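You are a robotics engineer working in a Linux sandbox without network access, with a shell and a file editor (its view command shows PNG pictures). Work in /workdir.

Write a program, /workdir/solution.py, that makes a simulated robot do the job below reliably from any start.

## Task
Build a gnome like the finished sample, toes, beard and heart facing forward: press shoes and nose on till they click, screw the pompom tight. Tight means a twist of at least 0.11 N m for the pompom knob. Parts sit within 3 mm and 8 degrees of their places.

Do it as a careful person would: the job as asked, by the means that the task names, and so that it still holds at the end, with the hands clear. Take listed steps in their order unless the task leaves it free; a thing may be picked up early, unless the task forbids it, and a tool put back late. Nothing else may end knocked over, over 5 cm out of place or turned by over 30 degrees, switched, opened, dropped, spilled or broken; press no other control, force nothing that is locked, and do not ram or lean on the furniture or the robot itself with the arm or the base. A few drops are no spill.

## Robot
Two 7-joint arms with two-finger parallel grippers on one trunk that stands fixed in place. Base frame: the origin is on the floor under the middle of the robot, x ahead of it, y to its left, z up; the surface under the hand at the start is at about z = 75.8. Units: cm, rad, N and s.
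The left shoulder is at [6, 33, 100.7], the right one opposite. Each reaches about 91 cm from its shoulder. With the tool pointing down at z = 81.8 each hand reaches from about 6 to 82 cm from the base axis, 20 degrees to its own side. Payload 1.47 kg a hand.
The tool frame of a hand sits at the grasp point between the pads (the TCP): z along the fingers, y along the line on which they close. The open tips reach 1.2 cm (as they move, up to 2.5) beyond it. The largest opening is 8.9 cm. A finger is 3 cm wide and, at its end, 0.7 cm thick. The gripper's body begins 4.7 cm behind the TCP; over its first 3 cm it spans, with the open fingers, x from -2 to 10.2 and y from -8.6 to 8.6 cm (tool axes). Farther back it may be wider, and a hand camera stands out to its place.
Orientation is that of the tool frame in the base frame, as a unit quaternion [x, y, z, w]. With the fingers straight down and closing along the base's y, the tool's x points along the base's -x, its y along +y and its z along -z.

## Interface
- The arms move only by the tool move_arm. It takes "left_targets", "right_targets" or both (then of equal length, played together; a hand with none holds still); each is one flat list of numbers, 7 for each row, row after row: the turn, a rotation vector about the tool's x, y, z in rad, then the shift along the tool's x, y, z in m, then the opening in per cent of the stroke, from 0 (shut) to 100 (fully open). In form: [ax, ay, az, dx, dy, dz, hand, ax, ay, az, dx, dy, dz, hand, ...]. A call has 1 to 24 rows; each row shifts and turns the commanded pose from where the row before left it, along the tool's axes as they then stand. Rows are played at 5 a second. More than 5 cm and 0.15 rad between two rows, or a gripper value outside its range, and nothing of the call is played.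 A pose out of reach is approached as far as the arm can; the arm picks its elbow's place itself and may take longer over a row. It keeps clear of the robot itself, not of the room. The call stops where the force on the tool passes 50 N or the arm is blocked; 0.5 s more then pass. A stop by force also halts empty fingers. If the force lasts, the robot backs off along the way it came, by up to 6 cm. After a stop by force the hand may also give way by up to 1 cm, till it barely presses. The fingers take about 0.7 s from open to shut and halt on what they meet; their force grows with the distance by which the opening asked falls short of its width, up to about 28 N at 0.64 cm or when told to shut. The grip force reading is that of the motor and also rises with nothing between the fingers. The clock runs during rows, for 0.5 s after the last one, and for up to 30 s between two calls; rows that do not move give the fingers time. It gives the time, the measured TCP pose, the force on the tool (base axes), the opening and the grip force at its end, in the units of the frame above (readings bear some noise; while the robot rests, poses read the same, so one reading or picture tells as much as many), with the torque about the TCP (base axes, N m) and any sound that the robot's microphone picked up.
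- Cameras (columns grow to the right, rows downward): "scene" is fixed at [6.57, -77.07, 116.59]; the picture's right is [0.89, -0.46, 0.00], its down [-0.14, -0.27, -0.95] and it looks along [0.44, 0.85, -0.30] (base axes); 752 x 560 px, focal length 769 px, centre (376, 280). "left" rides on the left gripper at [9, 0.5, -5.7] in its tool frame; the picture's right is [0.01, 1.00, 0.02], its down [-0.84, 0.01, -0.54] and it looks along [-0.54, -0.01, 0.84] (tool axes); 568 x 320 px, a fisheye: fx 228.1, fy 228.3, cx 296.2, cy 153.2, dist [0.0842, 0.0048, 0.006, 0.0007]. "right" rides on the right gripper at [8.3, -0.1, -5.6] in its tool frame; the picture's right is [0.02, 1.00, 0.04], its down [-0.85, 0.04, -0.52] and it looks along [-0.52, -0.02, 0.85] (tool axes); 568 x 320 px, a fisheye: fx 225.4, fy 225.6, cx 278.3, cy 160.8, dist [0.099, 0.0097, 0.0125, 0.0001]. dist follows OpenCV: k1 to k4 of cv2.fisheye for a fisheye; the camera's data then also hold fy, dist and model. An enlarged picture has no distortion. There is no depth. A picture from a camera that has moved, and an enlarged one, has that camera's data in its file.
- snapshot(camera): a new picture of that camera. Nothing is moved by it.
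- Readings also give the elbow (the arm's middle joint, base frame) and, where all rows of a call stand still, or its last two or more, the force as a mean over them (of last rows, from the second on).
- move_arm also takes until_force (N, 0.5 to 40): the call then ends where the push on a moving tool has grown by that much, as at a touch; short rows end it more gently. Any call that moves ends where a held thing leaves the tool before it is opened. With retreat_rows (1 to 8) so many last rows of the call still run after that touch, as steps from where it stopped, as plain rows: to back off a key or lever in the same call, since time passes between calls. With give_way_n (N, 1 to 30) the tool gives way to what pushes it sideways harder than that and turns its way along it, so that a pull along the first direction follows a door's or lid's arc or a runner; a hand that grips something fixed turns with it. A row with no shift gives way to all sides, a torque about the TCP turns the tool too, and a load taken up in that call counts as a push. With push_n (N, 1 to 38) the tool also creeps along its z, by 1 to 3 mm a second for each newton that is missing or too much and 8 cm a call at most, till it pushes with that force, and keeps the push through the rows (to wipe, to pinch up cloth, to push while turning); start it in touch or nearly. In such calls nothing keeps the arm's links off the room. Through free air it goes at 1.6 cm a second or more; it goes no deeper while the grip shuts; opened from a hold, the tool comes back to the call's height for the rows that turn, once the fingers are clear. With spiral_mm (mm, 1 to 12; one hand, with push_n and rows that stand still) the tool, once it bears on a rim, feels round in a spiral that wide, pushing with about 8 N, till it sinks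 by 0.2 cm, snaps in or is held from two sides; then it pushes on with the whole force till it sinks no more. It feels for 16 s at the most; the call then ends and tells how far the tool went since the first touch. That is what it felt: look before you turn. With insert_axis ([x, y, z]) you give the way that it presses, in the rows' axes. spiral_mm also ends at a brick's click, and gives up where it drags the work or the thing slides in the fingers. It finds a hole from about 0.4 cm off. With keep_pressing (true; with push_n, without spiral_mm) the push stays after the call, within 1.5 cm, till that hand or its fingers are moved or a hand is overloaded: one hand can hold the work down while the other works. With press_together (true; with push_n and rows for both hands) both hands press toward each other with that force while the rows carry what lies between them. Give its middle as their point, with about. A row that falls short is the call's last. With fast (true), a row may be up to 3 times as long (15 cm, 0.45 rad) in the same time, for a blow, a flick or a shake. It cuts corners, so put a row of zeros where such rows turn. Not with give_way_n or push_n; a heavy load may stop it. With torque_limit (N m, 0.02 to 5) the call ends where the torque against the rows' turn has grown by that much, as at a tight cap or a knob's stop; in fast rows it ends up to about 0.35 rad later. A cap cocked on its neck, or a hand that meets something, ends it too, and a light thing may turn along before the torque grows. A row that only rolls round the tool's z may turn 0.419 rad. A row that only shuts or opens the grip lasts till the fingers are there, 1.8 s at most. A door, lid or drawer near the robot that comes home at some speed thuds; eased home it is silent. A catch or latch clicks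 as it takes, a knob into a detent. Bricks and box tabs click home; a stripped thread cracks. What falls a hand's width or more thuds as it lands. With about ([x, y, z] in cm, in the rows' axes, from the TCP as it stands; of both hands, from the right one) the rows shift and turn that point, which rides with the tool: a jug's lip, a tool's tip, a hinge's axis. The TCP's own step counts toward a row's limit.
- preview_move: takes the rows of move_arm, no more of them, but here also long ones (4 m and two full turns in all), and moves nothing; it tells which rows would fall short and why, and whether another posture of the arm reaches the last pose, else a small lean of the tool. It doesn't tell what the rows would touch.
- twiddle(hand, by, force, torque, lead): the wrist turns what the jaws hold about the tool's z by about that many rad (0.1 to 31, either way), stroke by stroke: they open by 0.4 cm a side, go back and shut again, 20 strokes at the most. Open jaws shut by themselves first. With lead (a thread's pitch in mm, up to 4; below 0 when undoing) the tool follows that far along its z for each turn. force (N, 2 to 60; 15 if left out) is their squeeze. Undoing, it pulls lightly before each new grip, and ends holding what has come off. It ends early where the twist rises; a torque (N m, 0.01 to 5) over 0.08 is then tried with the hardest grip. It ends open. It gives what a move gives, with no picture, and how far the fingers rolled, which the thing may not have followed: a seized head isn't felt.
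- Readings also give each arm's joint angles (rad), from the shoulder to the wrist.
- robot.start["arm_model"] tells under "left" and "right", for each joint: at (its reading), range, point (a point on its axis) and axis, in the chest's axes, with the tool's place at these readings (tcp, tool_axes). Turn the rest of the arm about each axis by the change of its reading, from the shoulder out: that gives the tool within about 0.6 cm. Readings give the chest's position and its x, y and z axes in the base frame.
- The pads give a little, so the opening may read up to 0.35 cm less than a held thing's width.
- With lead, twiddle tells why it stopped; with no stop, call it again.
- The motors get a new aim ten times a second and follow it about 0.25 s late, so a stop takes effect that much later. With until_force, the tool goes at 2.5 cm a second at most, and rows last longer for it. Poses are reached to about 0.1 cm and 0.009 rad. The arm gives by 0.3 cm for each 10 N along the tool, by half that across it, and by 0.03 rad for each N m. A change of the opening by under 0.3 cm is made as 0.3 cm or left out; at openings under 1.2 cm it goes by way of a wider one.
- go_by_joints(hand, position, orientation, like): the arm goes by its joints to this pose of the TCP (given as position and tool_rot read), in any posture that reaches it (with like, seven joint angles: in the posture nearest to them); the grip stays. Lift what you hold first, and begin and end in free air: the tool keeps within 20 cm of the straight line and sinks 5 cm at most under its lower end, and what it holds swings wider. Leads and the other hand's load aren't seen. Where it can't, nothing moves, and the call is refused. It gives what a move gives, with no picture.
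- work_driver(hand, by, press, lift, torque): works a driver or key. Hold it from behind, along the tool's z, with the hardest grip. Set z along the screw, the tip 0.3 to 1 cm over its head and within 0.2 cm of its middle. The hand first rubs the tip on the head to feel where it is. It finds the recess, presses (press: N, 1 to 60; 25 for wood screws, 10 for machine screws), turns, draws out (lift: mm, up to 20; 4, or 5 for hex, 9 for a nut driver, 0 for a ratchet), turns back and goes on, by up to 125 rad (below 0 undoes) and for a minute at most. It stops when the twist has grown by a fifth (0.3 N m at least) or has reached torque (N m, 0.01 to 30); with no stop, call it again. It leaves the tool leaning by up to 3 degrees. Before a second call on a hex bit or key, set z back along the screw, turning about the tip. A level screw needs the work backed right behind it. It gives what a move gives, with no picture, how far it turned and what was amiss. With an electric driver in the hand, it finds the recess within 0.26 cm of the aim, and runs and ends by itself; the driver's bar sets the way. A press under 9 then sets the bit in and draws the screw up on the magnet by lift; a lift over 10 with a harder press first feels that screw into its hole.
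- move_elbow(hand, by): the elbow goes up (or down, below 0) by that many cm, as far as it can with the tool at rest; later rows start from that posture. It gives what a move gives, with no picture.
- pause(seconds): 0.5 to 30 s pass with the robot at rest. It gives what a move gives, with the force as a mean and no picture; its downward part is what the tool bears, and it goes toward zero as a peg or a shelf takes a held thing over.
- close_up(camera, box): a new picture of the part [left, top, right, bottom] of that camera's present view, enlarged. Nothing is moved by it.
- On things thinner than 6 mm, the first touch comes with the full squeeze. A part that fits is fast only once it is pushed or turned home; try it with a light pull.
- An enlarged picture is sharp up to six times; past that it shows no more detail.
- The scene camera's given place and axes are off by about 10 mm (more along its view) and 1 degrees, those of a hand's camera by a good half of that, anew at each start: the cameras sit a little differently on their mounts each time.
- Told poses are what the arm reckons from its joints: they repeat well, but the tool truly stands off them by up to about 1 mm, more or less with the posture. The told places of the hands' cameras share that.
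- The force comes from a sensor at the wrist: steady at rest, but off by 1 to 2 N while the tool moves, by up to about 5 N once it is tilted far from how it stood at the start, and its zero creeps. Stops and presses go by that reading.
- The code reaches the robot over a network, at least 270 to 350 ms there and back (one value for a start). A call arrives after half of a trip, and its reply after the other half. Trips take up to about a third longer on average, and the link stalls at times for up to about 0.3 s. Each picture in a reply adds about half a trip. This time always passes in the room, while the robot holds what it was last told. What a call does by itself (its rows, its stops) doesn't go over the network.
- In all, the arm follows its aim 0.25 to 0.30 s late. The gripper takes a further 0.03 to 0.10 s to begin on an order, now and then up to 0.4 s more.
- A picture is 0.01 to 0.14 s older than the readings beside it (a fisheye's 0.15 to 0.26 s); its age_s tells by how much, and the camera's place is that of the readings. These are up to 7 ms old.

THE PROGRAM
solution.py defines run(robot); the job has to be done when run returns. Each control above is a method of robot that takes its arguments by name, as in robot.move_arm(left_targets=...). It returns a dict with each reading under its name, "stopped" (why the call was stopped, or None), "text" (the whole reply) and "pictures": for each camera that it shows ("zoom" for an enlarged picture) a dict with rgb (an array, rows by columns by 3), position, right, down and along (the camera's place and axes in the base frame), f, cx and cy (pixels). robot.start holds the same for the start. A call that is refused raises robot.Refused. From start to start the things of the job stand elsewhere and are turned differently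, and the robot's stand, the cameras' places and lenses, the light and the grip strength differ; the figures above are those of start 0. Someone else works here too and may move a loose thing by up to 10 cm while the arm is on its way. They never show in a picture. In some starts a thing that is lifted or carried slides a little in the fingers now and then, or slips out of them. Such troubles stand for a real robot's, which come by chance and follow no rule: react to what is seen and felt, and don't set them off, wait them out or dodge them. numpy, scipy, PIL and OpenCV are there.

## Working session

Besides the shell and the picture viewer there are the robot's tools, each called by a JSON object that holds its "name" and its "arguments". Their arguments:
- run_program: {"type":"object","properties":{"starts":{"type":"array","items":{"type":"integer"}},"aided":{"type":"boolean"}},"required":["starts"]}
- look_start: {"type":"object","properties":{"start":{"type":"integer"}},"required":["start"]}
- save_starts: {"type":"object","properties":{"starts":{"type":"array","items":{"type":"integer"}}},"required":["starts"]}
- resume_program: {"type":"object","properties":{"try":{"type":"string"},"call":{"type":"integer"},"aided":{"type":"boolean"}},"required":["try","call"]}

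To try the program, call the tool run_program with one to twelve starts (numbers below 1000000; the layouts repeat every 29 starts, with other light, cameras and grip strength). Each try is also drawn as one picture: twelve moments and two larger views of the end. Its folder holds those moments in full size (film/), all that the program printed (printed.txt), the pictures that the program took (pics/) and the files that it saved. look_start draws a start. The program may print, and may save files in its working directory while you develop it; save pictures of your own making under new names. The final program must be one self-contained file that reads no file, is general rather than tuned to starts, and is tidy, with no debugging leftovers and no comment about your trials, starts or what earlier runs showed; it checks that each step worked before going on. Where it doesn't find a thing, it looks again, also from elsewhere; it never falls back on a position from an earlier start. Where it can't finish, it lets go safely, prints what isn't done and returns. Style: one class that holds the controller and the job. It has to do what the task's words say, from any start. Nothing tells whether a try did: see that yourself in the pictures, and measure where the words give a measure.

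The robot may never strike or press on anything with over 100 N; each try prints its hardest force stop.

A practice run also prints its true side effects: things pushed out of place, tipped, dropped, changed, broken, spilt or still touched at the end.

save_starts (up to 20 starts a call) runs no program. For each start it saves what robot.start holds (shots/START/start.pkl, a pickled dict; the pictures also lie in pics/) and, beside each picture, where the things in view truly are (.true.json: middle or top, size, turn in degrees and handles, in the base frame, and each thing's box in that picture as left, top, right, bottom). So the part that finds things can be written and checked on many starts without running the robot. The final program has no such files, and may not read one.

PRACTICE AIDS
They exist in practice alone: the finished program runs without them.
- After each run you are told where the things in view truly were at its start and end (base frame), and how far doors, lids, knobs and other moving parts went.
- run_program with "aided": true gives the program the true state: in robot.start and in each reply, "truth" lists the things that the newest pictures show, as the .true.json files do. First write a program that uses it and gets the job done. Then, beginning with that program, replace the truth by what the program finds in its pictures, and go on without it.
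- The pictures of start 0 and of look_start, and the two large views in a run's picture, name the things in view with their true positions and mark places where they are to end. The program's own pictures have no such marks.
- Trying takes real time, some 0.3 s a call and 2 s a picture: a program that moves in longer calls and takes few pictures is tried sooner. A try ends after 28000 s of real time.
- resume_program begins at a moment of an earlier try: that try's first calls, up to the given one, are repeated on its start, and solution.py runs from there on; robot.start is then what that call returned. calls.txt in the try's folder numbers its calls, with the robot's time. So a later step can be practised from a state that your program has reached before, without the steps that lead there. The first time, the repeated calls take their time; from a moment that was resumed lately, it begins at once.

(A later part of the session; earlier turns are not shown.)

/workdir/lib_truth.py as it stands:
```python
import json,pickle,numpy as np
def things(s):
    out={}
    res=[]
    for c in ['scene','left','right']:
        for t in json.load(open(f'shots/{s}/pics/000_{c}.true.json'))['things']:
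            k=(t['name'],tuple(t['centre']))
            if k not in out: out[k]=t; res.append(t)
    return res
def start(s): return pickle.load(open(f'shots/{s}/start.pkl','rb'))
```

```bash
cd /workdir; python3 -c "
from lib_truth import *
for s in range(29):
    d=start(s)
    print('---',s,d['left_position'],d['right_position'],d['pictures']['scene']['position'],d['pictures']['scene']['along'], d['chest position'])
    for t in things(s):
        if 'size' not in t: print('   ??',t); continue
        print('   %-22s'%t['name'],t['centre'],t['size'],t['yaw'],t['tilt'],t['foot_top_z'])
" > all.txt;  grep -e '---' all.txt; grep '??' all.txt | head -5; for n in 'log slice' 'gnome beard' 'drying' 'finished'; do grep "$n" all.txt; done
```

```text
--- 0 [37.83, 37.71, 106.56] [38.65, -6.37, 105.14] [  6.57 -77.07 116.59] [ 0.4386  0.8477 -0.2985] [0.01, 0.0, 100.69]
--- 1 [36.74, 13.58, 110.69] [38.67, -25.41, 107.23] [  5.94  74.   128.35] [ 0.3692 -0.7831 -0.5004] [-0.01, -0.01, 100.69]
--- 2 [45.95, 20.58, 101.88] [42.18, -18.98, 102.43] [  1.85  -6.05 169.92] [ 0.4385  0.0534 -0.8971] [-0.01, 0.01, 100.69]
--- 3 [37.97, 26.5, 107.2] [38.22, -8.52, 110.46] [-12.91  26.19 160.63] [ 0.5795 -0.2858 -0.7632] [0.01, -0.0, 100.69]
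--- 4 [44.93, 11.07, 101.14] [50.92, -35.5, 101.65] [  6.41 -77.01 114.36] [ 0.459   0.8509 -0.2556] [-0.01, 0.0, 100.71]
--- 5 [43.08, 16.89, 103.71] [37.11, -12.45, 109.29] [ 12.78  68.8  146.69] [ 0.3231 -0.622  -0.7132] [0.01, -0.01, 100.7]
--- 6 [39.11, -2.76, 105.97] [44.18, -39.3, 102.83] [ -9.44 -82.75 130.05] [ 0.5747  0.6688 -0.4717] [0.0, -0.01, 100.69]
--- 7 [46.43, 40.84, 110.87] [38.66, -6.22, 109.23] [ -5.13  69.14 141.57] [ 0.5428 -0.6    -0.5877] [-0.0, -0.01, 100.7]
--- 8 [44.27, 13.53, 104.47] [44.0, -14.46, 100.18] [  7.93  76.74 114.54] [ 0.5709 -0.7787 -0.26  ] [-0.0, -0.01, 100.72]
--- 9 [43.53, 15.72, 105.29] [36.65, -13.94, 108.62] [-11.14  27.84 152.02] [ 0.6743 -0.2865 -0.6806] [-0.01, 0.01, 100.71]
--- 10 [37.4, 11.58, 111.23] [53.06, -25.85, 101.15] [ 28.81 -71.93 120.13] [ 0.3619  0.8617 -0.3556] [0.01, -0.01, 100.7]
--- 11 [37.35, 11.75, 106.94] [47.12, -18.94, 101.36] [ 19.17  62.78 142.48] [ 0.4757 -0.6894 -0.5463] [-0.0, 0.02, 100.71]
--- 12 [42.86, 17.3, 102.31] [41.45, -20.51, 102.42] [ 19.44 -91.01 107.16] [ 0.37    0.9109 -0.1828] [0.01, -0.0, 100.71]
--- 13 [43.81, 14.81, 103.45] [38.69, -25.34, 105.15] [ 27.91  -1.99 176.43] [ 0.2591  0.0572 -0.9642] [-0.01, 0.02, 100.7]
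--- 14 [44.88, 11.43, 103.0] [42.35, -18.75, 102.7] [116.39  25.9  142.02] [-0.7191 -0.3411 -0.6054] [0.0, 0.01, 100.68]
--- 15 [40.97, 21.55, 105.67] [36.64, -13.76, 110.06] [ 16.65 -74.05 110.61] [ 0.4156  0.8816 -0.2239] [0.02, -0.01, 100.68]
--- 16 [50.19, 35.19, 111.35] [38.25, -8.27, 107.73] [-11.32  44.6  168.96] [ 0.5312 -0.3128 -0.7874] [-0.0, -0.01, 100.7]
--- 17 [43.92, 14.53, 105.7] [40.8, -21.84, 105.5] [ 17.09  65.75 144.81] [ 0.3231 -0.6638 -0.6745] [-0.02, 0.01, 100.71]
--- 18 [38.67, 5.81, 105.51] [39.1, -24.78, 107.09] [-73.32 -85.26 118.  ] [ 0.8123  0.5471 -0.2019] [-0.02, -0.01, 100.71]
--- 19 [41.56, 20.19, 103.93] [43.85, -24.04, 102.07] [-15.03   8.24 210.31] [ 0.3389 -0.0593 -0.9389] [0.0, -0.01, 100.69]
--- 20 [39.95, 35.41, 104.51] [39.01, 3.41, 105.0] [-13.32  35.52 157.69] [ 0.6036 -0.2566 -0.7549] [-0.01, -0.0, 100.69]
--- 21 [42.1, 19.35, 110.4] [47.61, -11.94, 104.31] [-69.44  66.36 117.24] [ 0.8485 -0.4922 -0.1942] [-0.0, 0.0, 100.69]
--- 22 [40.88, 21.68, 109.77] [44.11, -14.0, 102.33] [ 15.86  83.7  109.89] [ 0.474  -0.851  -0.2259] [0.01, 0.01, 100.71]
--- 23 [36.79, 13.37, 111.01] [43.23, -16.48, 103.63] [ 24.27 -82.09 116.16] [ 0.1859  0.9093 -0.3722] [-0.0, 0.0, 100.7]
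--- 24 [42.67, 17.86, 103.62] [45.34, -22.48, 109.33] [ 15.67 -14.54 173.51] [ 0.3917  0.1329 -0.9104] [-0.01, -0.0, 100.7]
--- 25 [37.88, 9.98, 107.99] [39.4, -24.25, 109.2] [ 3.000e-02 -1.193e+02  1.226e+02] [ 0.3973  0.8746 -0.2781] [0.01, 0.0, 100.67]
--- 26 [37.36, 11.63, 108.38] [35.85, -15.71, 110.85] [ 24.76  67.42 136.  ] [ 0.2484 -0.8075 -0.535 ] [-0.0, -0.0, 100.69]
--- 27 [37.36, 11.74, 108.07] [43.17, -16.83, 105.45] [ 13.45  69.1  142.83] [ 0.385  -0.6944 -0.608 ] [0.02, 0.01, 100.72]
--- 28 [38.25, 26.05, 106.03] [44.66, -12.04, 104.37] [ -8.97  67.67 124.14] [ 0.6543 -0.6041 -0.455 ] [-0.01, 0.0, 100.7]
   ?? {'name': 'spare floral wire', 'centre': [62.8, -45.7, 77.0], 'corners': [[58.2, -36.8, 77.0], [67.4, -54.6, 77.0], [67.4, -54.6, 77.0], [58.2, -36.8, 77.0]], 'top_z': 77.0, 'box': [688, 535, 752, 557]}
   ?? {'name': 'spare floral wire', 'centre': [60.2, -63.4, 77.0], 'corners': [[55.4, -54.6, 77.0], [64.9, -72.2, 77.0], [64.9, -72.2, 77.0], [55.4, -54.6, 77.0]], 'top_z': 77.0, 'box': [658, 439, 752, 461]}
   ?? {'name': 'heat tool switch', 'centre': [37.9, 70.6, 82.1], 'handles': [[37.9, 70.6, 82.4]], 'moves': 'slides', 'axis': [0.42, -0.91, 0.0], 'now': -0.0, 'shut_open': [0.0, 1.3]}
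   ?? {'name': 'heat tool switch', 'centre': [48.7, 52.8, 81.0], 'handles': [[48.7, 52.8, 81.2]], 'moves': 'slides', 'axis': [0.69, -0.73, 0.0], 'now': 0.0, 'shut_open': [0.0, 1.3]}
   ?? {'name': 'spare floral wire', 'centre': [88.3, -34.4, 77.0], 'corners': [[80.7, -27.9, 76.7], [95.9, -41.0, 77.0], [95.9, -41.0, 77.0], [80.7, -27.9, 76.7]], 'top_z': 77.1, 'box': [690, 484, 752, 496]}
   log slice base         [54.8, -3.2, 86.6] [14.0, 14.0, 21.4] -36.0 0 [75.8, 97.3]
   log slice base         [55.2, -9.2, 86.0] [14.0, 14.0, 21.4] -81.0 0 [75.2, 96.7]
   log slice base         [42.3, -12.8, 86.3] [14.0, 14.0, 21.4] -85.0 0 [75.6, 97.0]
   log slice base         [52.0, 0.5, 86.6] [14.0, 14.0, 21.4] 177.0 0 [75.9, 97.4]
   log slice base         [38.9, -27.7, 87.3] [14.0, 14.0, 21.4] -99.0 0 [76.6, 98.0]
   log slice base         [53.3, -4.3, 87.0] [14.0, 14.0, 21.4] -84.0 0 [76.2, 97.7]
   log slice base         [44.8, -19.9, 87.3] [14.0, 14.0, 21.4] -78.0 0 [76.6, 98.0]
   log slice base         [51.3, 3.9, 87.3] [14.0, 14.0, 21.4] -94.0 0 [76.6, 98.0]
   log slice base         [64.4, -5.0, 85.8] [14.0, 14.0, 21.4] -117.0 0 [75.1, 96.5]
   log slice base         [57.8, -3.1, 86.2] [14.0, 14.0, 21.4] -72.0 0 [75.4, 96.9]
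   log slice base         [67.7, 6.3, 87.3] [14.0, 14.0, 21.4] 12.0 0 [76.6, 98.1]
   log slice base         [67.9, -11.4, 87.6] [14.0, 14.0, 21.4] 180.0 0 [76.9, 98.3]
   log slice base         [56.0, -4.2, 86.2] [14.0, 14.0, 21.4] 98.0 0 [75.5, 96.9]
   log slice base         [60.2, 0.6, 86.1] [14.0, 14.0, 21.4] -94.0 0 [75.4, 96.9]
   log slice base         [46.1, -14.2, 86.6] [14.0, 14.0, 21.4] -106.0 0 [75.8, 97.3]
   log slice base         [57.3, -0.9, 87.3] [14.0, 14.0, 21.4] 124.0 0 [76.6, 98.0]
   log slice base         [47.9, 3.0, 87.1] [14.0, 14.0, 21.4] -105.0 0 [76.3, 97.8]
   log slice base         [53.6, -6.9, 87.2] [14.0, 14.0, 21.4] -111.0 0 [76.5, 97.9]
   log slice base         [37.9, -10.2, 86.0] [14.0, 14.0, 21.4] -82.0 0 [75.2, 96.7]
   log slice base         [40.2, -8.3, 86.3] [14.0, 14.0, 21.4] -152.0 0 [75.6, 97.0]
   log slice base         [48.9, 6.8, 86.9] [14.0, 14.0, 21.4] 0.0 0 [76.2, 97.6]
   log slice base         [43.8, -9.0, 86.6] [14.0, 14.0, 21.4] 113.0 0 [75.9, 97.3]
   log slice base         [62.7, -1.2, 87.3] [14.0, 14.0, 21.4] -111.0 0 [76.6, 98.1]
   log slice base         [49.9, -1.4, 86.3] [14.0, 14.0, 21.4] 175.0 0 [75.6, 97.0]
   log slice base         [48.4, -11.6, 87.3] [14.0, 14.0, 21.4] -114.0 0 [76.6, 98.1]
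   log slice base         [52.4, -14.2, 87.6] [14.0, 14.0, 21.4] -111.0 0 [76.9, 98.3]
   log slice base         [51.8, -18.1, 87.6] [14.0, 14.0, 21.4] -99.0 0 [76.8, 98.3]
   log slice base         [50.0, -6.0, 87.3] [14.0, 14.0, 21.4] -104.0 0 [76.6, 98.1]
   log slice base         [56.6, 6.3, 86.1] [14.0, 14.0, 21.4] -64.0 0 [75.3, 96.8]
   gnome beard            [51.1, 24.3, 81.8] [7.0, 6.9, 6.8] -86.0 90 [78.3, 85.2]
   gnome beard            [57.4, 12.4, 81.2] [7.0, 6.9, 6.8] -97.0 90 [77.7, 84.6]
   gnome beard            [50.9, 11.0, 81.5] [7.0, 6.9, 6.8] -97.0 90 [78.1, 85.0]
   gnome beard            [48.1, 25.4, 81.9] [7.0, 6.9, 6.8] -78.0 90 [78.4, 85.3]
   gnome beard            [49.5, 14.5, 82.5] [7.0, 6.9, 6.8] -84.0 90 [79.1, 86.0]
   gnome beard            [54.2, 24.1, 82.2] [7.0, 6.9, 6.8] -75.0 90 [78.7, 85.6]
   gnome beard            [48.8, 8.5, 82.5] [7.0, 6.9, 6.8] -109.0 90 [79.1, 86.0]
   gnome beard            [48.0, 25.9, 82.6] [7.0, 6.9, 6.8] -108.0 90 [79.1, 86.0]
   gnome beard            [72.7, 15.3, 81.0] [7.0, 6.9, 6.8] -109.0 90 [77.6, 84.5]
   gnome beard            [53.6, 17.4, 81.4] [7.0, 6.9, 6.8] -59.0 90 [77.9, 84.8]
   gnome beard            [66.7, 24.2, 82.6] [7.0, 6.9, 6.8] -102.0 90 [79.1, 86.0]
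   gnome beard            [77.2, 8.5, 82.8] [7.0, 6.9, 6.8] -107.0 90 [79.4, 86.3]
   gnome beard            [52.1, 18.4, 81.4] [7.0, 6.9, 6.8] -64.0 90 [78.0, 84.9]
   gnome beard            [69.6, 24.3, 81.4] [7.0, 6.9, 6.8] -98.0 90 [77.9, 84.8]
   gnome beard            [55.4, 9.1, 81.8] [7.0, 6.9, 6.8] -77.0 90 [78.3, 85.2]
   gnome beard            [59.0, 19.2, 82.5] [7.0, 6.9, 6.8] -73.0 90 [79.1, 86.0]
   gnome beard            [42.6, 27.4, 82.3] [7.0, 6.9, 6.8] -94.0 90 [78.8, 85.7]
   gnome beard            [55.0, 11.6, 82.4] [7.0, 6.9, 6.8] -93.0 90 [79.0, 85.9]
   gnome beard            [41.0, 17.7, 81.2] [7.0, 6.9, 6.8] -63.0 90 [77.7, 84.6]
   gnome beard            [44.1, 12.3, 81.5] [7.0, 6.9, 6.8] -97.0 90 [78.1, 85.0]
   gnome beard            [46.3, 32.4, 82.2] [7.0, 6.9, 6.8] -63.0 90 [78.7, 85.6]
   gnome beard            [43.9, 21.7, 81.9] [7.0, 6.9, 6.8] -66.0 90 [78.4, 85.3]
   gnome beard            [67.4, 25.8, 82.6] [7.0, 6.9, 6.8] -95.0 90 [79.1, 86.0]
   gnome beard            [60.7, 18.3, 81.6] [7.0, 6.9, 6.8] -115.0 90 [78.1, 85.0]
   gnome beard            [65.4, 10.3, 82.6] [7.0, 6.9, 6.8] -136.0 90 [79.1, 86.0]
   gnome beard            [57.4, 9.0, 82.8] [7.0, 6.9, 6.8] -75.0 90 [79.4, 86.3]
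   gnome beard            [59.0, 9.0, 82.8] [7.0, 6.9, 6.8] -104.0 90 [79.3, 86.2]
   gnome beard            [58.7, 15.5, 82.6] [7.0, 6.9, 6.8] -108.0 90 [79.1, 86.0]
   gnome beard            [53.8, 33.5, 81.3] [7.0, 6.9, 6.8] -77.0 90 [77.8, 84.7]
   drying stand           [50.7, 21.9, 79.9] [13.0, 8.0, 8.2] -100.0 0 [75.8, 84.0]
   drying stand           [56.8, 9.9, 79.3] [13.0, 8.0, 8.2] -105.0 0 [75.2, 83.4]
   drying stand           [50.7, 8.5, 79.7] [13.0, 8.0, 8.2] -97.0 0 [75.6, 83.8]
   drying stand           [48.6, 23.0, 80.0] [13.0, 8.0, 8.2] -78.0 0 [75.9, 84.1]
   drying stand           [49.8, 12.0, 80.7] [13.0, 8.0, 8.2] -84.0 0 [76.6, 84.8]
   drying stand           [54.7, 21.7, 80.3] [13.0, 8.0, 8.2] -82.0 0 [76.2, 84.4]
   drying stand           [48.0, 6.2, 80.7] [13.0, 8.0, 8.2] -109.0 0 [76.6, 84.8]
   drying stand           [47.3, 23.5, 80.7] [13.0, 8.0, 8.2] -108.0 0 [76.6, 84.8]
   drying stand           [72.4, 12.9, 79.2] [13.0, 8.0, 8.2] -101.0 0 [75.1, 83.3]
   drying stand           [54.8, 15.2, 79.5] [13.0, 8.0, 8.2] -62.0 0 [75.4, 83.6]
   drying stand           [53.3, 16.2, 79.6] [13.0, 8.0, 8.2] -64.0 0 [75.5, 83.7]
   drying stand           [69.4, 21.8, 79.5] [13.0, 8.0, 8.2] -98.0 0 [75.4, 83.6]
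   drying stand           [56.0, 6.7, 79.9] [13.0, 8.0, 8.2] -77.0 0 [75.8, 84.0]
   drying stand           [59.8, 16.8, 80.7] [13.0, 8.0, 8.2] -73.0 0 [76.6, 84.8]
   drying stand           [42.6, 24.9, 80.4] [13.0, 8.0, 8.2] -94.0 0 [76.3, 84.5]
   drying stand           [55.0, 9.1, 80.6] [13.0, 8.0, 8.2] -93.0 0 [76.5, 84.7]
   drying stand           [41.9, 15.4, 79.3] [13.0, 8.0, 8.2] -71.0 0 [75.2, 83.4]
   drying stand           [44.4, 9.8, 79.7] [13.0, 8.0, 8.2] -83.0 0 [75.6, 83.8]
   drying stand           [46.9, 30.0, 80.3] [13.0, 8.0, 8.2] -78.0 0 [76.2, 84.4]
   drying stand           [45.0, 19.5, 80.0] [13.0, 8.0, 8.2] -66.0 0 [75.9, 84.1]
   drying stand           [67.3, 23.3, 80.7] [13.0, 8.0, 8.2] -95.0 0 [76.6, 84.8]
   drying stand           [59.7, 16.0, 79.7] [13.0, 8.0, 8.2] -115.0 0 [75.6, 83.8]
   drying stand           [63.7, 8.5, 80.7] [13.0, 8.0, 8.2] -136.0 0 [76.6, 84.8]
   drying stand           [57.7, 6.5, 81.0] [13.0, 8.0, 8.2] -83.0 0 [76.9, 85.1]
   drying stand           [58.5, 6.6, 80.9] [13.0, 8.0, 8.2] -104.0 0 [76.8, 85.0]
   drying stand           [58.0, 13.0, 80.7] [13.0, 8.0, 8.2] -108.0 0 [76.6, 84.8]
   drying stand           [54.4, 31.1, 79.4] [13.0, 8.0, 8.2] -77.0 0 [75.3, 83.5]
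   finished sample gnome  [43.0, 45.6, 87.3] [14.5, 14.0, 23.0] -71.0 0 [75.8, 98.8]
   finished sample gnome  [51.9, 36.9, 86.8] [14.5, 14.0, 23.0] -86.0 0 [75.2, 98.3]
   finished sample gnome  [51.7, 26.8, 87.1] [14.5, 14.0, 23.0] -86.0 0 [75.6, 98.6]
   finished sample gnome  [45.3, 38.9, 87.4] [14.5, 14.0, 23.0] -64.0 0 [75.9, 98.9]
   finished sample gnome  [51.6, 33.8, 88.1] [14.5, 14.0, 23.0] -85.0 0 [76.6, 99.6]
   finished sample gnome  [50.5, 38.2, 87.8] [14.5, 14.0, 23.0] -93.0 0 [76.2, 99.3]
   finished sample gnome  [51.5, 22.1, 88.1] [14.5, 14.0, 23.0] -81.0 0 [76.6, 99.6]
   finished sample gnome  [46.8, 45.2, 88.1] [14.5, 14.0, 23.0] -67.0 0 [76.6, 99.6]
   finished sample gnome  [75.9, 32.9, 86.6] [14.5, 14.0, 23.0] -104.0 0 [75.1, 98.1]
   finished sample gnome  [49.0, 29.6, 87.0] [14.5, 14.0, 23.0] -60.0 0 [75.4, 98.5]
   finished sample gnome  [47.3, 32.5, 87.0] [14.5, 14.0, 23.0] -74.0 0 [75.5, 98.5]
   finished sample gnome  [71.7, 38.7, 86.9] [14.5, 14.0, 23.0] -81.0 0 [75.4, 98.4]
   finished sample gnome  [57.0, 25.4, 87.4] [14.5, 14.0, 23.0] -115.0 0 [75.8, 98.9]
   finished sample gnome  [52.1, 34.8, 88.1] [14.5, 14.0, 23.0] -69.0 0 [76.6, 99.6]
   finished sample gnome  [46.7, 46.0, 87.8] [14.5, 14.0, 23.0] -80.0 0 [76.3, 99.3]
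   finished sample gnome  [58.6, 32.9, 88.0] [14.5, 14.0, 23.0] -84.0 0 [76.5, 99.5]
   finished sample gnome  [43.0, 31.7, 86.8] [14.5, 14.0, 23.0] -95.0 0 [75.2, 98.3]
   finished sample gnome  [42.8, 31.1, 87.1] [14.5, 14.0, 23.0] -76.0 0 [75.6, 98.6]
   finished sample gnome  [40.5, 45.8, 87.7] [14.5, 14.0, 23.0] -61.0 0 [76.2, 99.2]
   finished sample gnome  [40.7, 35.2, 87.4] [14.5, 14.0, 23.0] -79.0 0 [75.9, 98.9]
   finished sample gnome  [58.9, 35.2, 87.1] [14.5, 14.0, 23.0] -77.0 0 [75.6, 98.6]
   finished sample gnome  [69.1, 24.1, 88.1] [14.5, 14.0, 23.0] -94.0 0 [76.6, 99.6]
   finished sample gnome  [60.1, 22.6, 88.4] [14.5, 14.0, 23.0] -83.0 0 [76.9, 99.9]
   finished sample gnome  [63.3, 22.8, 88.4] [14.5, 14.0, 23.0] -102.0 0 [76.8, 99.9]
   finished sample gnome  [62.2, 30.8, 88.1] [14.5, 14.0, 23.0] -99.0 0 [76.6, 99.6]
   finished sample gnome  [47.9, 47.6, 86.9] [14.5, 14.0, 23.0] -64.0 0 [75.3, 98.4]
```

View /workdir/pics/m_0.png

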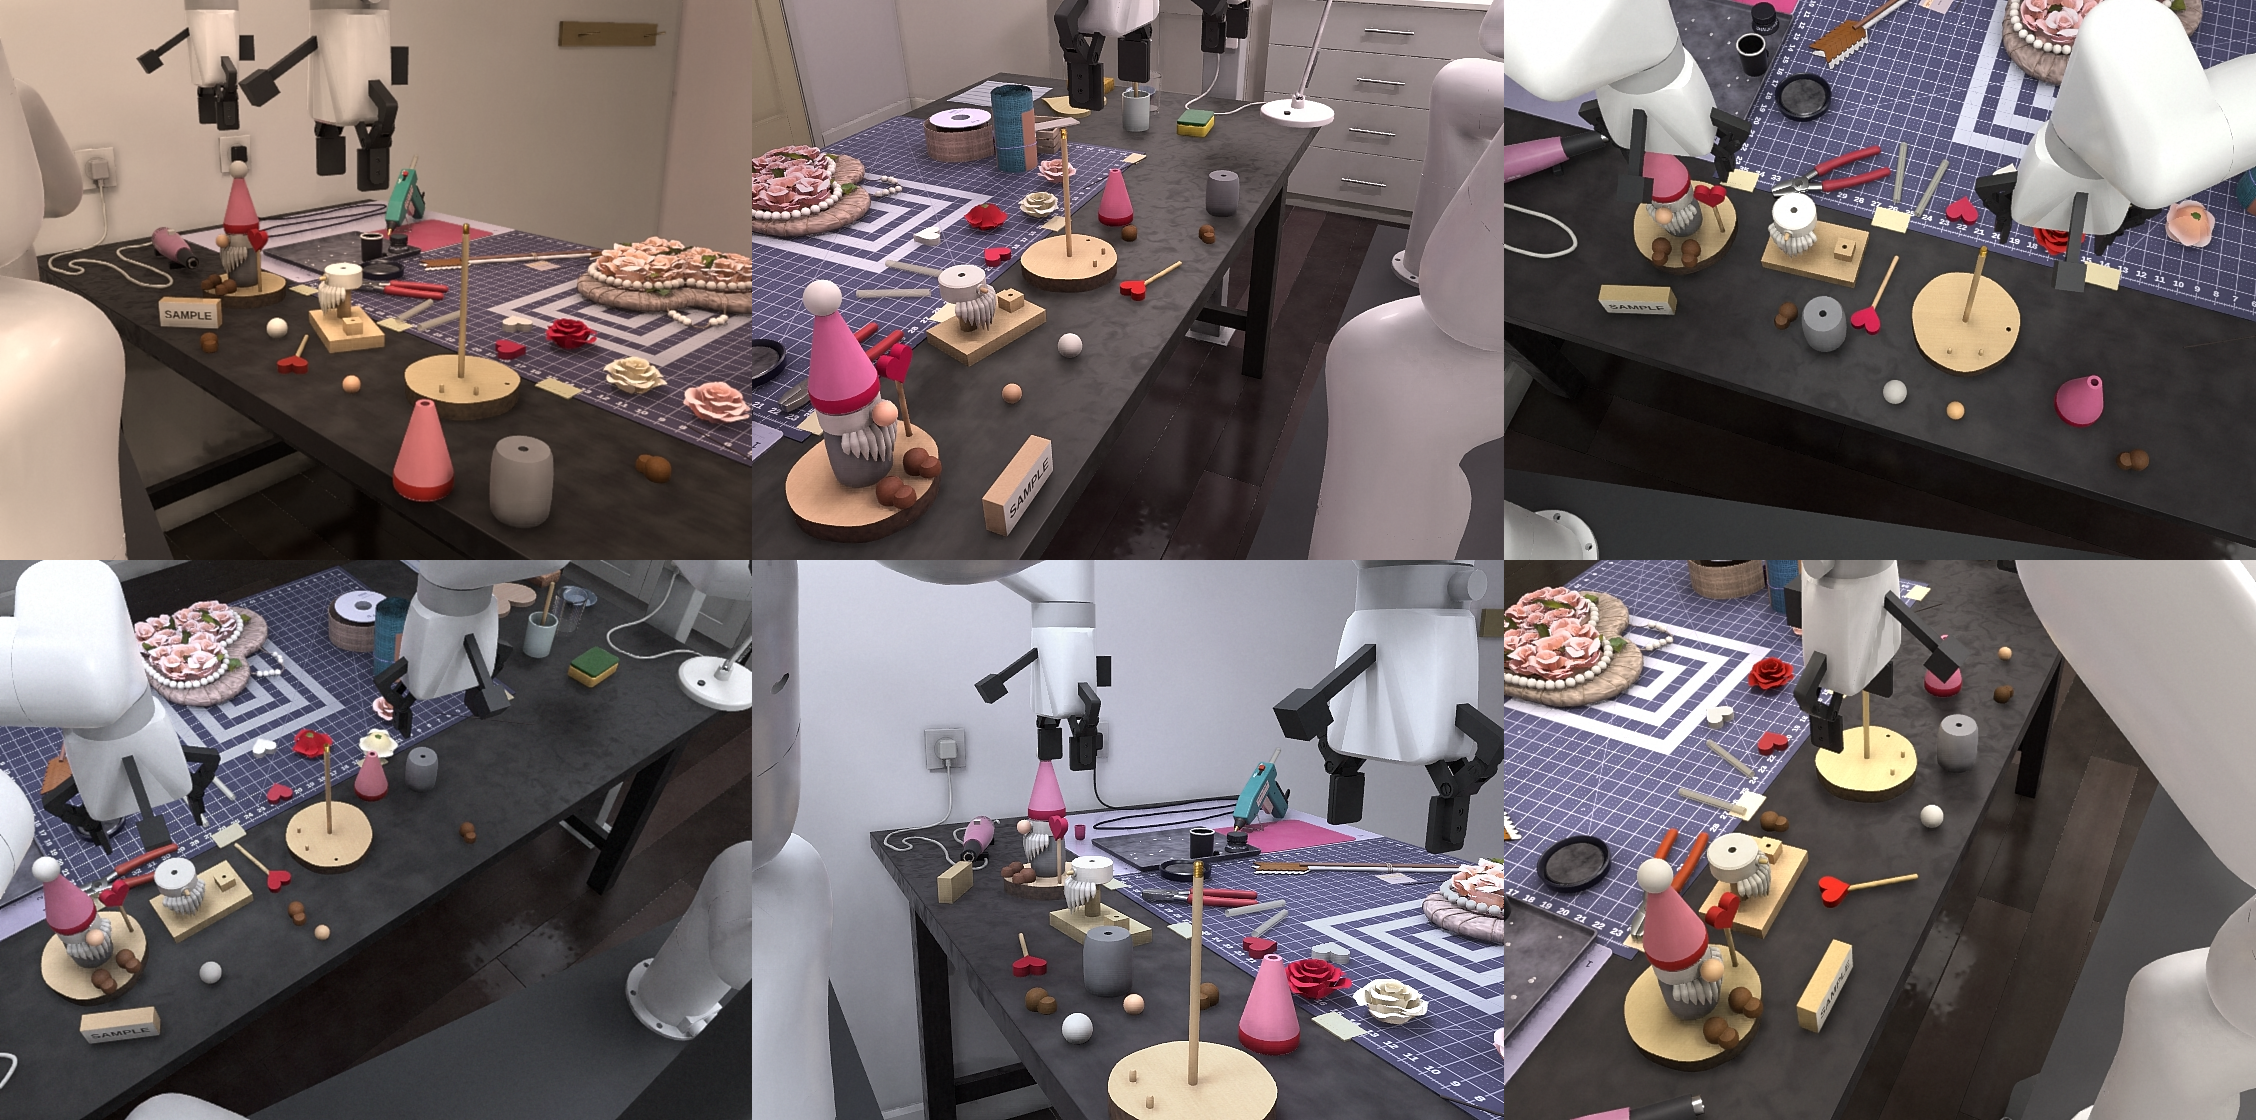

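View /workdir/pics/m_6.png

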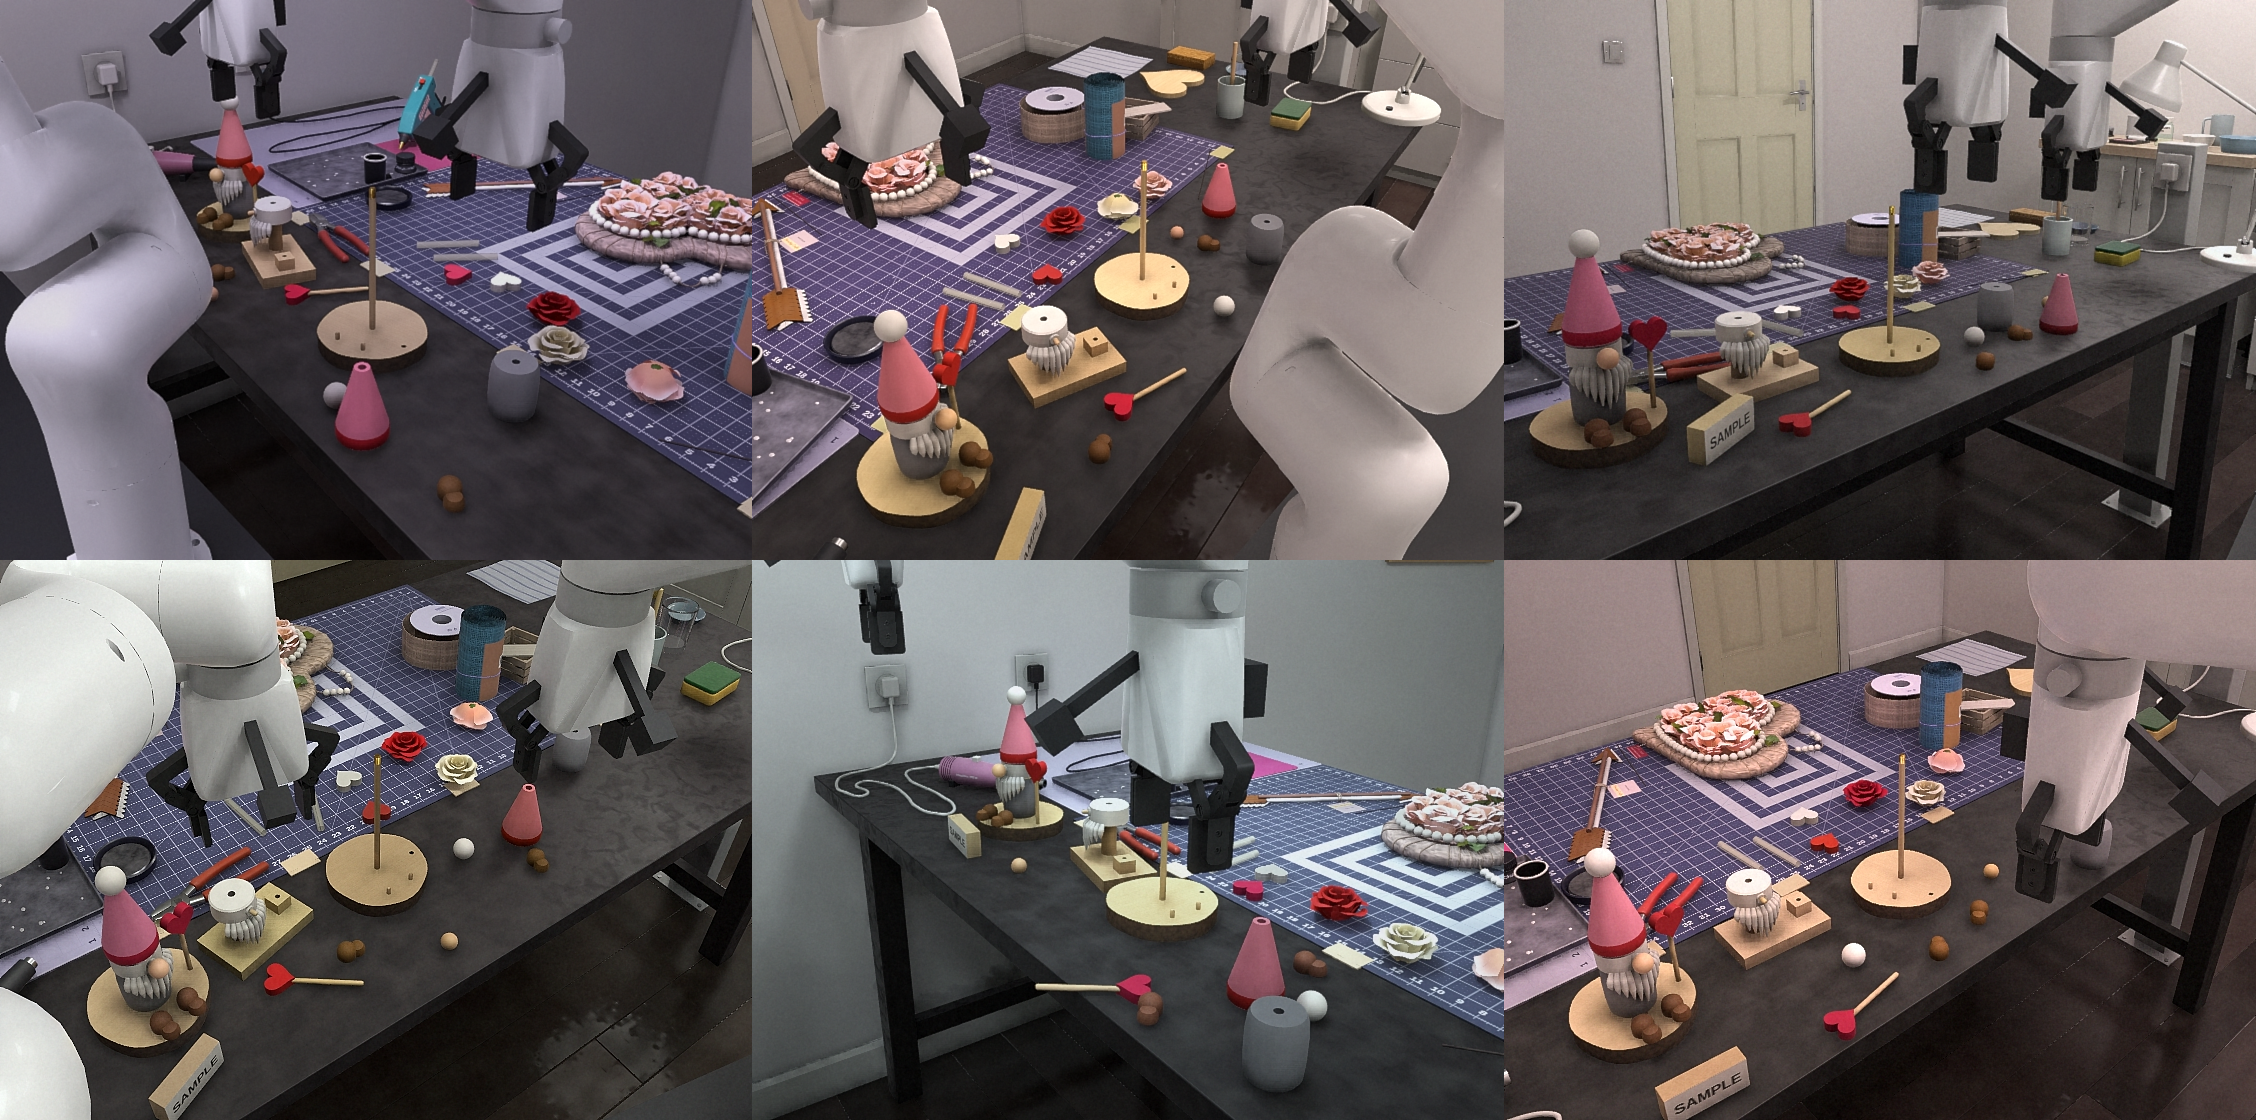

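View /workdir/pics/m_12.png

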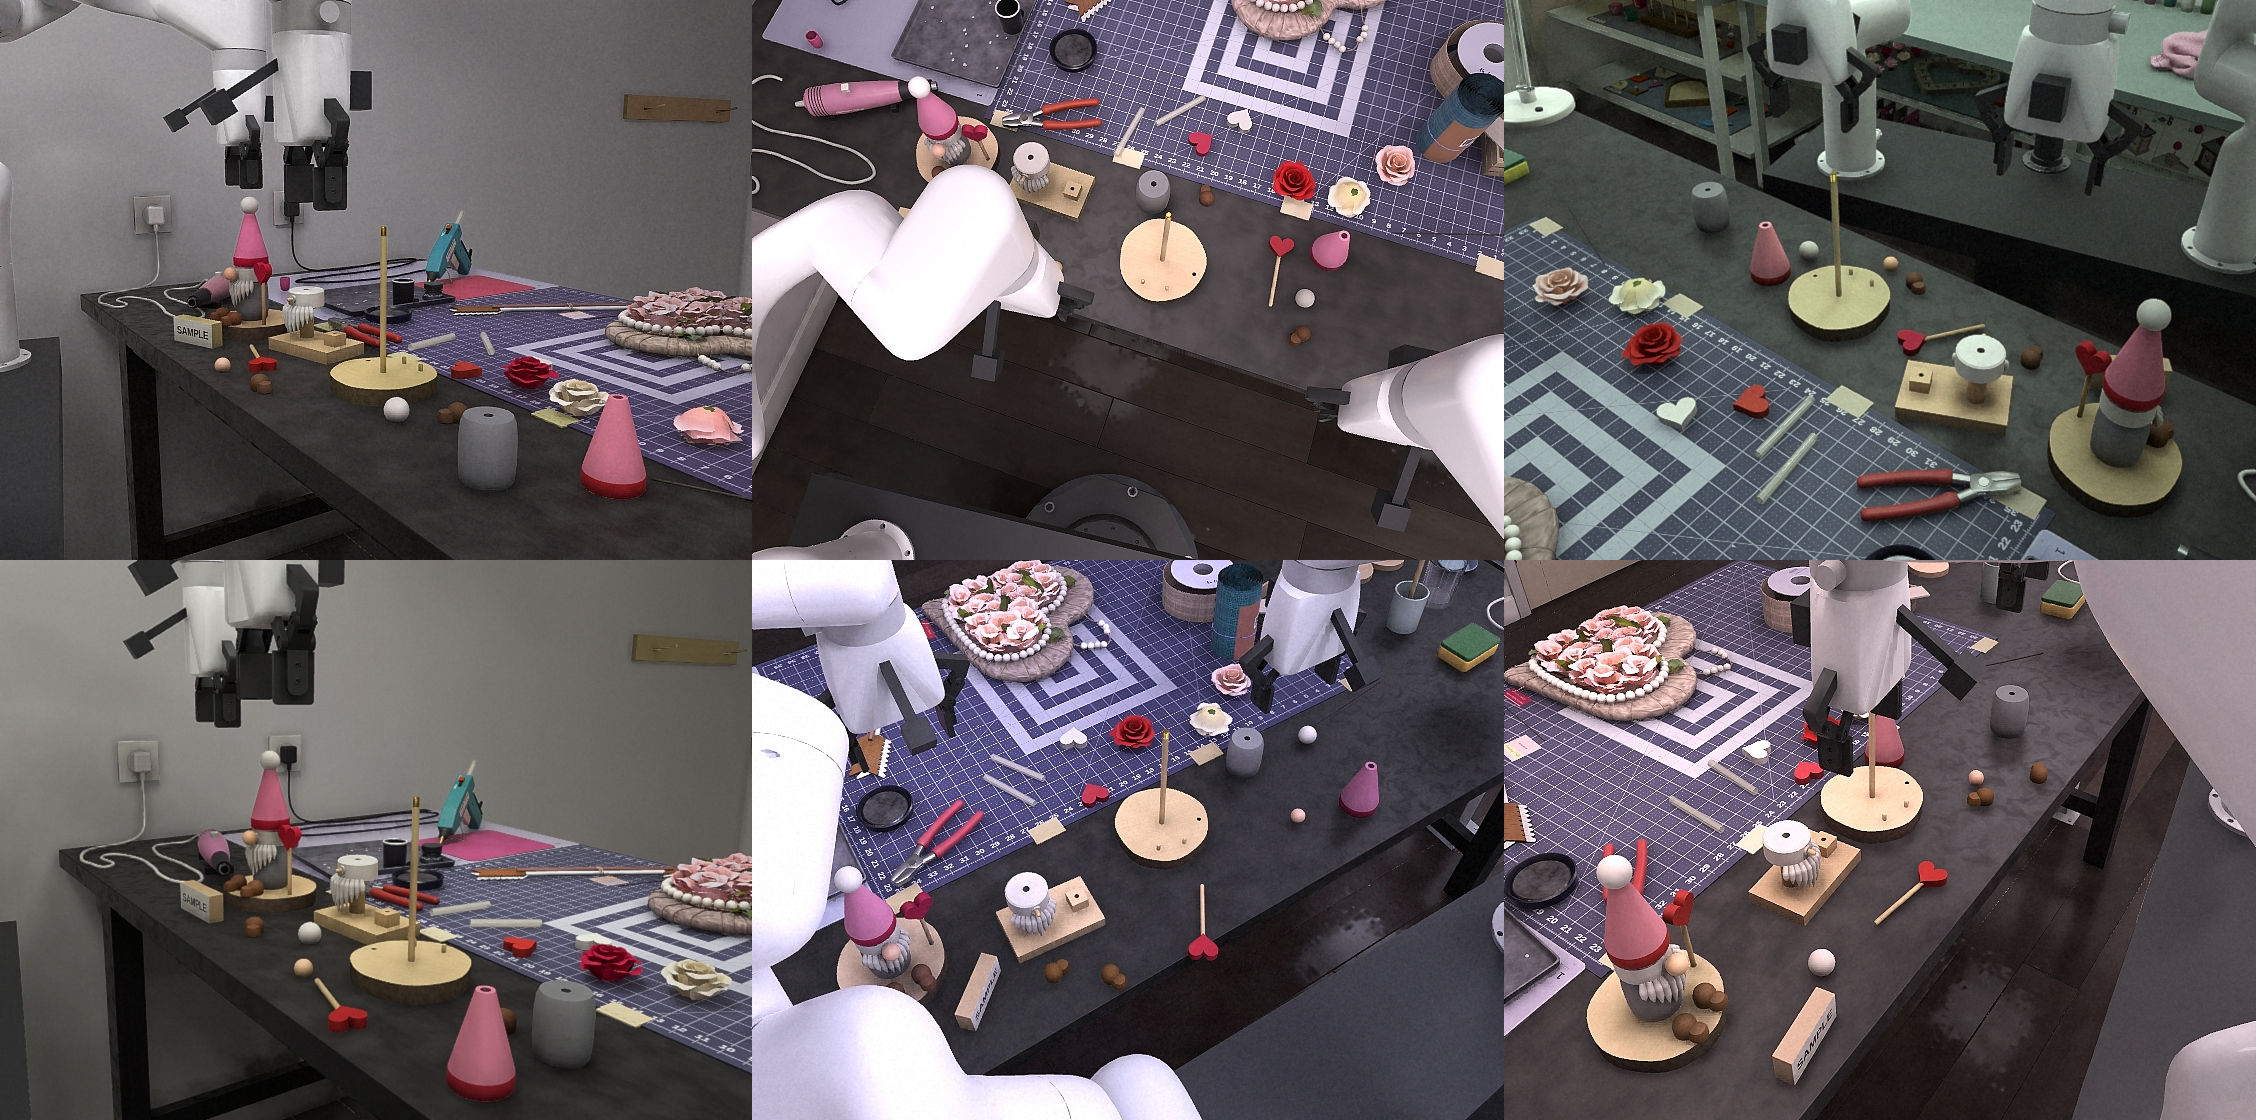

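```bash
cd /workdir; cat > solution.py <<'E'
import numpy as np, pickle, cv2, time, os
from scipy.spatial.transform import Rotation as Rot
def run(robot):
    st={'r':robot.start}
    print(os.getcwd())
    print([m for m in dir(robot) if not m.startswith('_')])
    def pose(h):
        r=st['r']; return np.array(r[h+'_position']),Rot.from_quat(r[h+'_tool_rot']).as_matrix()
    def move(h,p,R,g=100):
        p0,R0=pose(h)
        rv=Rot.from_matrix(R0.T@R).as_rotvec()
        n=int(max(np.ceil(np.linalg.norm(p-p0)/4.5),np.ceil(np.linalg.norm(rv)/0.14),1))
        rows=[]
        for i in range(n):
            Ri=R0@Rot.from_rotvec(rv*i/n).as_matrix()
            rows.append(list(rv/n)+list(Ri.T@(p-p0)/n/100)+[g])
        for k in range(0,n,24):
            t=time.time()
            st['r']=robot.move_arm(**{h+'_targets':[float(x) for r in rows[k:k+24] for x in r]})
            print('real',time.time()-t)
        print(st['r']['text']); print(list(st['r'].keys()), list(st['r']['pictures'].keys()))
        print('err',pose(h)[0]-p,Rot.from_matrix(pose(h)[1].T@R).as_rotvec())
    D=np.diag([-1.,1,-1])
    print(robot.start.get('truth'))
    move('right',np.array([45,-6,104.]),D)
    t=time.time(); r=robot.snapshot(camera='right'); print('snap',time.time()-t,r['text'],list(r.keys()))
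    for box in ([254,150,354,250],[170,40,370,240],[0,0,568,320]):
        t=time.time(); r=robot.close_up(camera='right',box=box); print('zoom',time.time()-t,r['text'])
        for k,p in r['pictures'].items(): print(k,{a:(b.shape if a=='rgb' else b) for a,b in p.items()})
    move('right',np.array([45,-6,108.]),D@Rot.from_rotvec([0,0,0.5]).as_matrix())
    for box in ([200,150,300,320],[150,250,310,330]):
        try:
            r=robot.close_up(camera='scene',box=box)
            for k,p in r['pictures'].items(): print(k,{a:(b.shape if a=='rgb' else b) for a,b in p.items()})
        except robot.Refused as e: print('refused',e)
    r=robot.close_up(camera='scene',box=[300,255,400,355])
    r=robot.close_up(camera='scene',box=[400,330,530,430])
    r=robot.close_up(camera='scene',box=[420,210,510,280])
    r=robot.preview_move(right_targets=[0,0,0,0,0,0.1,100,0,1.0,0,0,0,0,100,0,0,0,-0.6,0,0,100]); print(r['text'])
E
```

```text
(no output)
```

{"name": "run_program", "arguments": {"starts": [0], "aided": true}}

```text
start 0: the program ran to its end; ended at 8 s after 12 calls; force stops 0; side effects: none; picture: runs/003_start0/film.png
truly, at the start (base frame, cm): log slice base middle [54.8, -3.2, 86.6], turned -36.0 degrees; gnome body middle [45.9, -26.7, 79.1], turned 22.0 degrees; gnome beard middle [51.1, 24.3, 81.8], turned -86.0 degrees; gnome hat middle [40.3, -18.7, 80.2], turned 97.0 degrees; heart pick middle [41.4, 16.9, 76.4], turned -32.0 degrees; gnome shoe middle [61.8, -27.5, 76.9], turned 178.0 degrees; gnome shoe middle [31.2, 25.2, 76.9], turned -10.0 degrees; gnome nose middle [43.1, 3.6, 76.8], turned -110.0 degrees; pompom knob middle [41.3, 25.4, 77.2], turned -176.0 degrees; finished sample gnome middle [43.0, 45.6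, 87.3], turned -71.0 degrees; sample sign middle [31.3, 36.0, 77.8], turned -33.0 degrees; drying stand middle [50.7, 21.9, 79.9], turned -100.0 degrees; small wooden heart middle [67.5, 3.7, 76.7], turned 62.0 degrees; hot glue stick middle [63.7, 23.9, 76.7], turned 120.0 degrees; pliers middle [67.0, 35.5, 76.9], turned 137.0 degrees; round pin dish middle [68.7, 45.1, 77.0], turned 107.0 degrees
truly, at the end (base frame, cm): log slice base middle [54.8, -3.2, 86.6], turned -36.0 degrees; gnome body middle [45.9, -26.7, 79.1], turned 22.0 degrees; gnome beard middle [51.1, 24.3, 81.8], turned -86.0 degrees; gnome hat middle [40.3, -18.7, 80.2], turned 97.0 degrees; heart pick middle [41.4, 16.9, 76.4], turned -32.0 degrees; gnome shoe middle [61.8, -27.5, 76.9], turned 178.0 degrees; gnome shoe middle [31.2, 25.2, 76.9], turned -10.0 degrees; gnome nose middle [43.1, 3.6, 76.8], turned -110.0 degrees; pompom knob middle [41.3, 25.4, 77.2], turned -176.0 degrees; finished sample gnome middle [43.0, 45.6, 87.3], turned -71.0 degrees; sample sign middle [31.3, 36.0, 77.8], turned -33.0 degrees; drying stand middle [50.7, 21.9, 79.9], turned -100.0 degrees; small wooden heart middle [67.5, 3.7, 76.7], turned 62.0 degrees; loose rose head middle [73.6, -12.5, 78.0], turned -147.0 degrees; hot glue stick middle [63.7, 23.9, 76.7], turned 120.0 degrees; pliers middle [67.0, 35.5, 76.9], turned 137.0 degrees
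array([-0.0192,  0.9989, -0.0428]), 'down': array([0.8523, 0.0387, 0.5216]), 'along': array([ 0.5227, -0.0264, -0.8521]), 'f': 567.7, 'cx': 309.8, 'cy': 347.9, 'age_s': 0.173, 'rgb': (568, 568, 3)}
zoom 0.8276464939117432 0.59 times; it has an f, cx and cy of its own
zoom {'position': array([ 36.62,  -6.12, 109.66]), 'right': array([-0.0192,  0.9989, -0.0428]), 'down': array([0.8523, 0.0388, 0.5215]), 'along': array([ 0.5226, -0.0265, -0.8521]), 'f': 132.4, 'cx': 283.8, 'cy': 283.8, 'age_s': 0.198, 'rgb': (568, 568, 3)}
real 1.017272710800171
t: 4.8
left_position: [37.84, 37.71, 106.56]
left_tool_rot: [0.0, 1.0, 0.0, 0.0]
left_contact_force: [-0.1, -0.3, -0.4]
left_ft_torque: [0.05, -0.01, -0.01]
left_grip_width: 8.88
left_grasp_force: 0.0
left_joint angles: [-1.005, -0.696, 0.602, 2.234, 0.372, 1.513, 2.599]
left_elbow: [0.2, 18.42, 126.01]
right_position: [45.0, -6.0, 107.97]
right_tool_rot: [0.246, 0.969, 0.001, 0.002]
right_contact_force: [-0.1, 0.0, -0.3]
right_ft_torque: [-0.02, -0.01, -0.01]
right_grip_width: 8.88
right_grasp_force: 0.1
right_joint angles: [0.628, -0.017, -0.023, 1.738, -0.002, 1.417, -2.037]
right_elbow: [9.89, -30.29, 130.09]
right joints allow a turn about the tool's z of: [5.061, -0.873]
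chest position: [0.01, 0.0, 100.69]
chest axes: [[1.0, 0.0, 0.0], [0.0, 1.0, 0.0], [0.0, 0.0, 1.0]]
['stopped', 'text', 't', 'left_position', 'left_tool_rot', 'left_contact_force', 'left_ft_torque', 'left_grip_width', 'left_grasp_force', 'left_joint angles', 'left_elbow', 'right_position', 'right_tool_rot', 'right_contact_force', 'right_ft_torque', 'right_grip_width', 'right_grasp_force', 'right_joint angles', 'right_elbow', "right joints allow a turn about the tool's z of", 'chest position', 'chest axes', 'truth', 'pictures'] []
err [ 0.    0.   -0.03] [0.0029282  0.00338172 0.00276468]
zoom {'position': array([  6.57, -77.07, 116.59]), 'right': array([ 0.8881, -0.4596,  0.    ]), 'down': array([-0.1372, -0.2651, -0.9544]), 'along': array([ 0.4386,  0.8477, -0.2985]), 'f': 2534.1, 'cx': 791.1, 'cy': 428.2, 'age_s': 0.042, 'rgb': (560, 752, 3)}
zoom {'position': array([  6.57, -77.07, 116.59]), 'right': array([ 0.8881, -0.4596,  0.    ]), 'down': array([-0.1372, -0.2651, -0.9544]), 'along': array([ 0.4386,  0.8477, -0.2985]), 'f': 3615.7, 'cx': 1062.2, 'cy': 233.0, 'age_s': 0.028, 'rgb': (560, 752, 3)}
right hand would fall short: row 3 (row 3: the arm is stretched; short by 34.5 cm and 0.0 rad; no clear posture reaches the last pose from here)
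```

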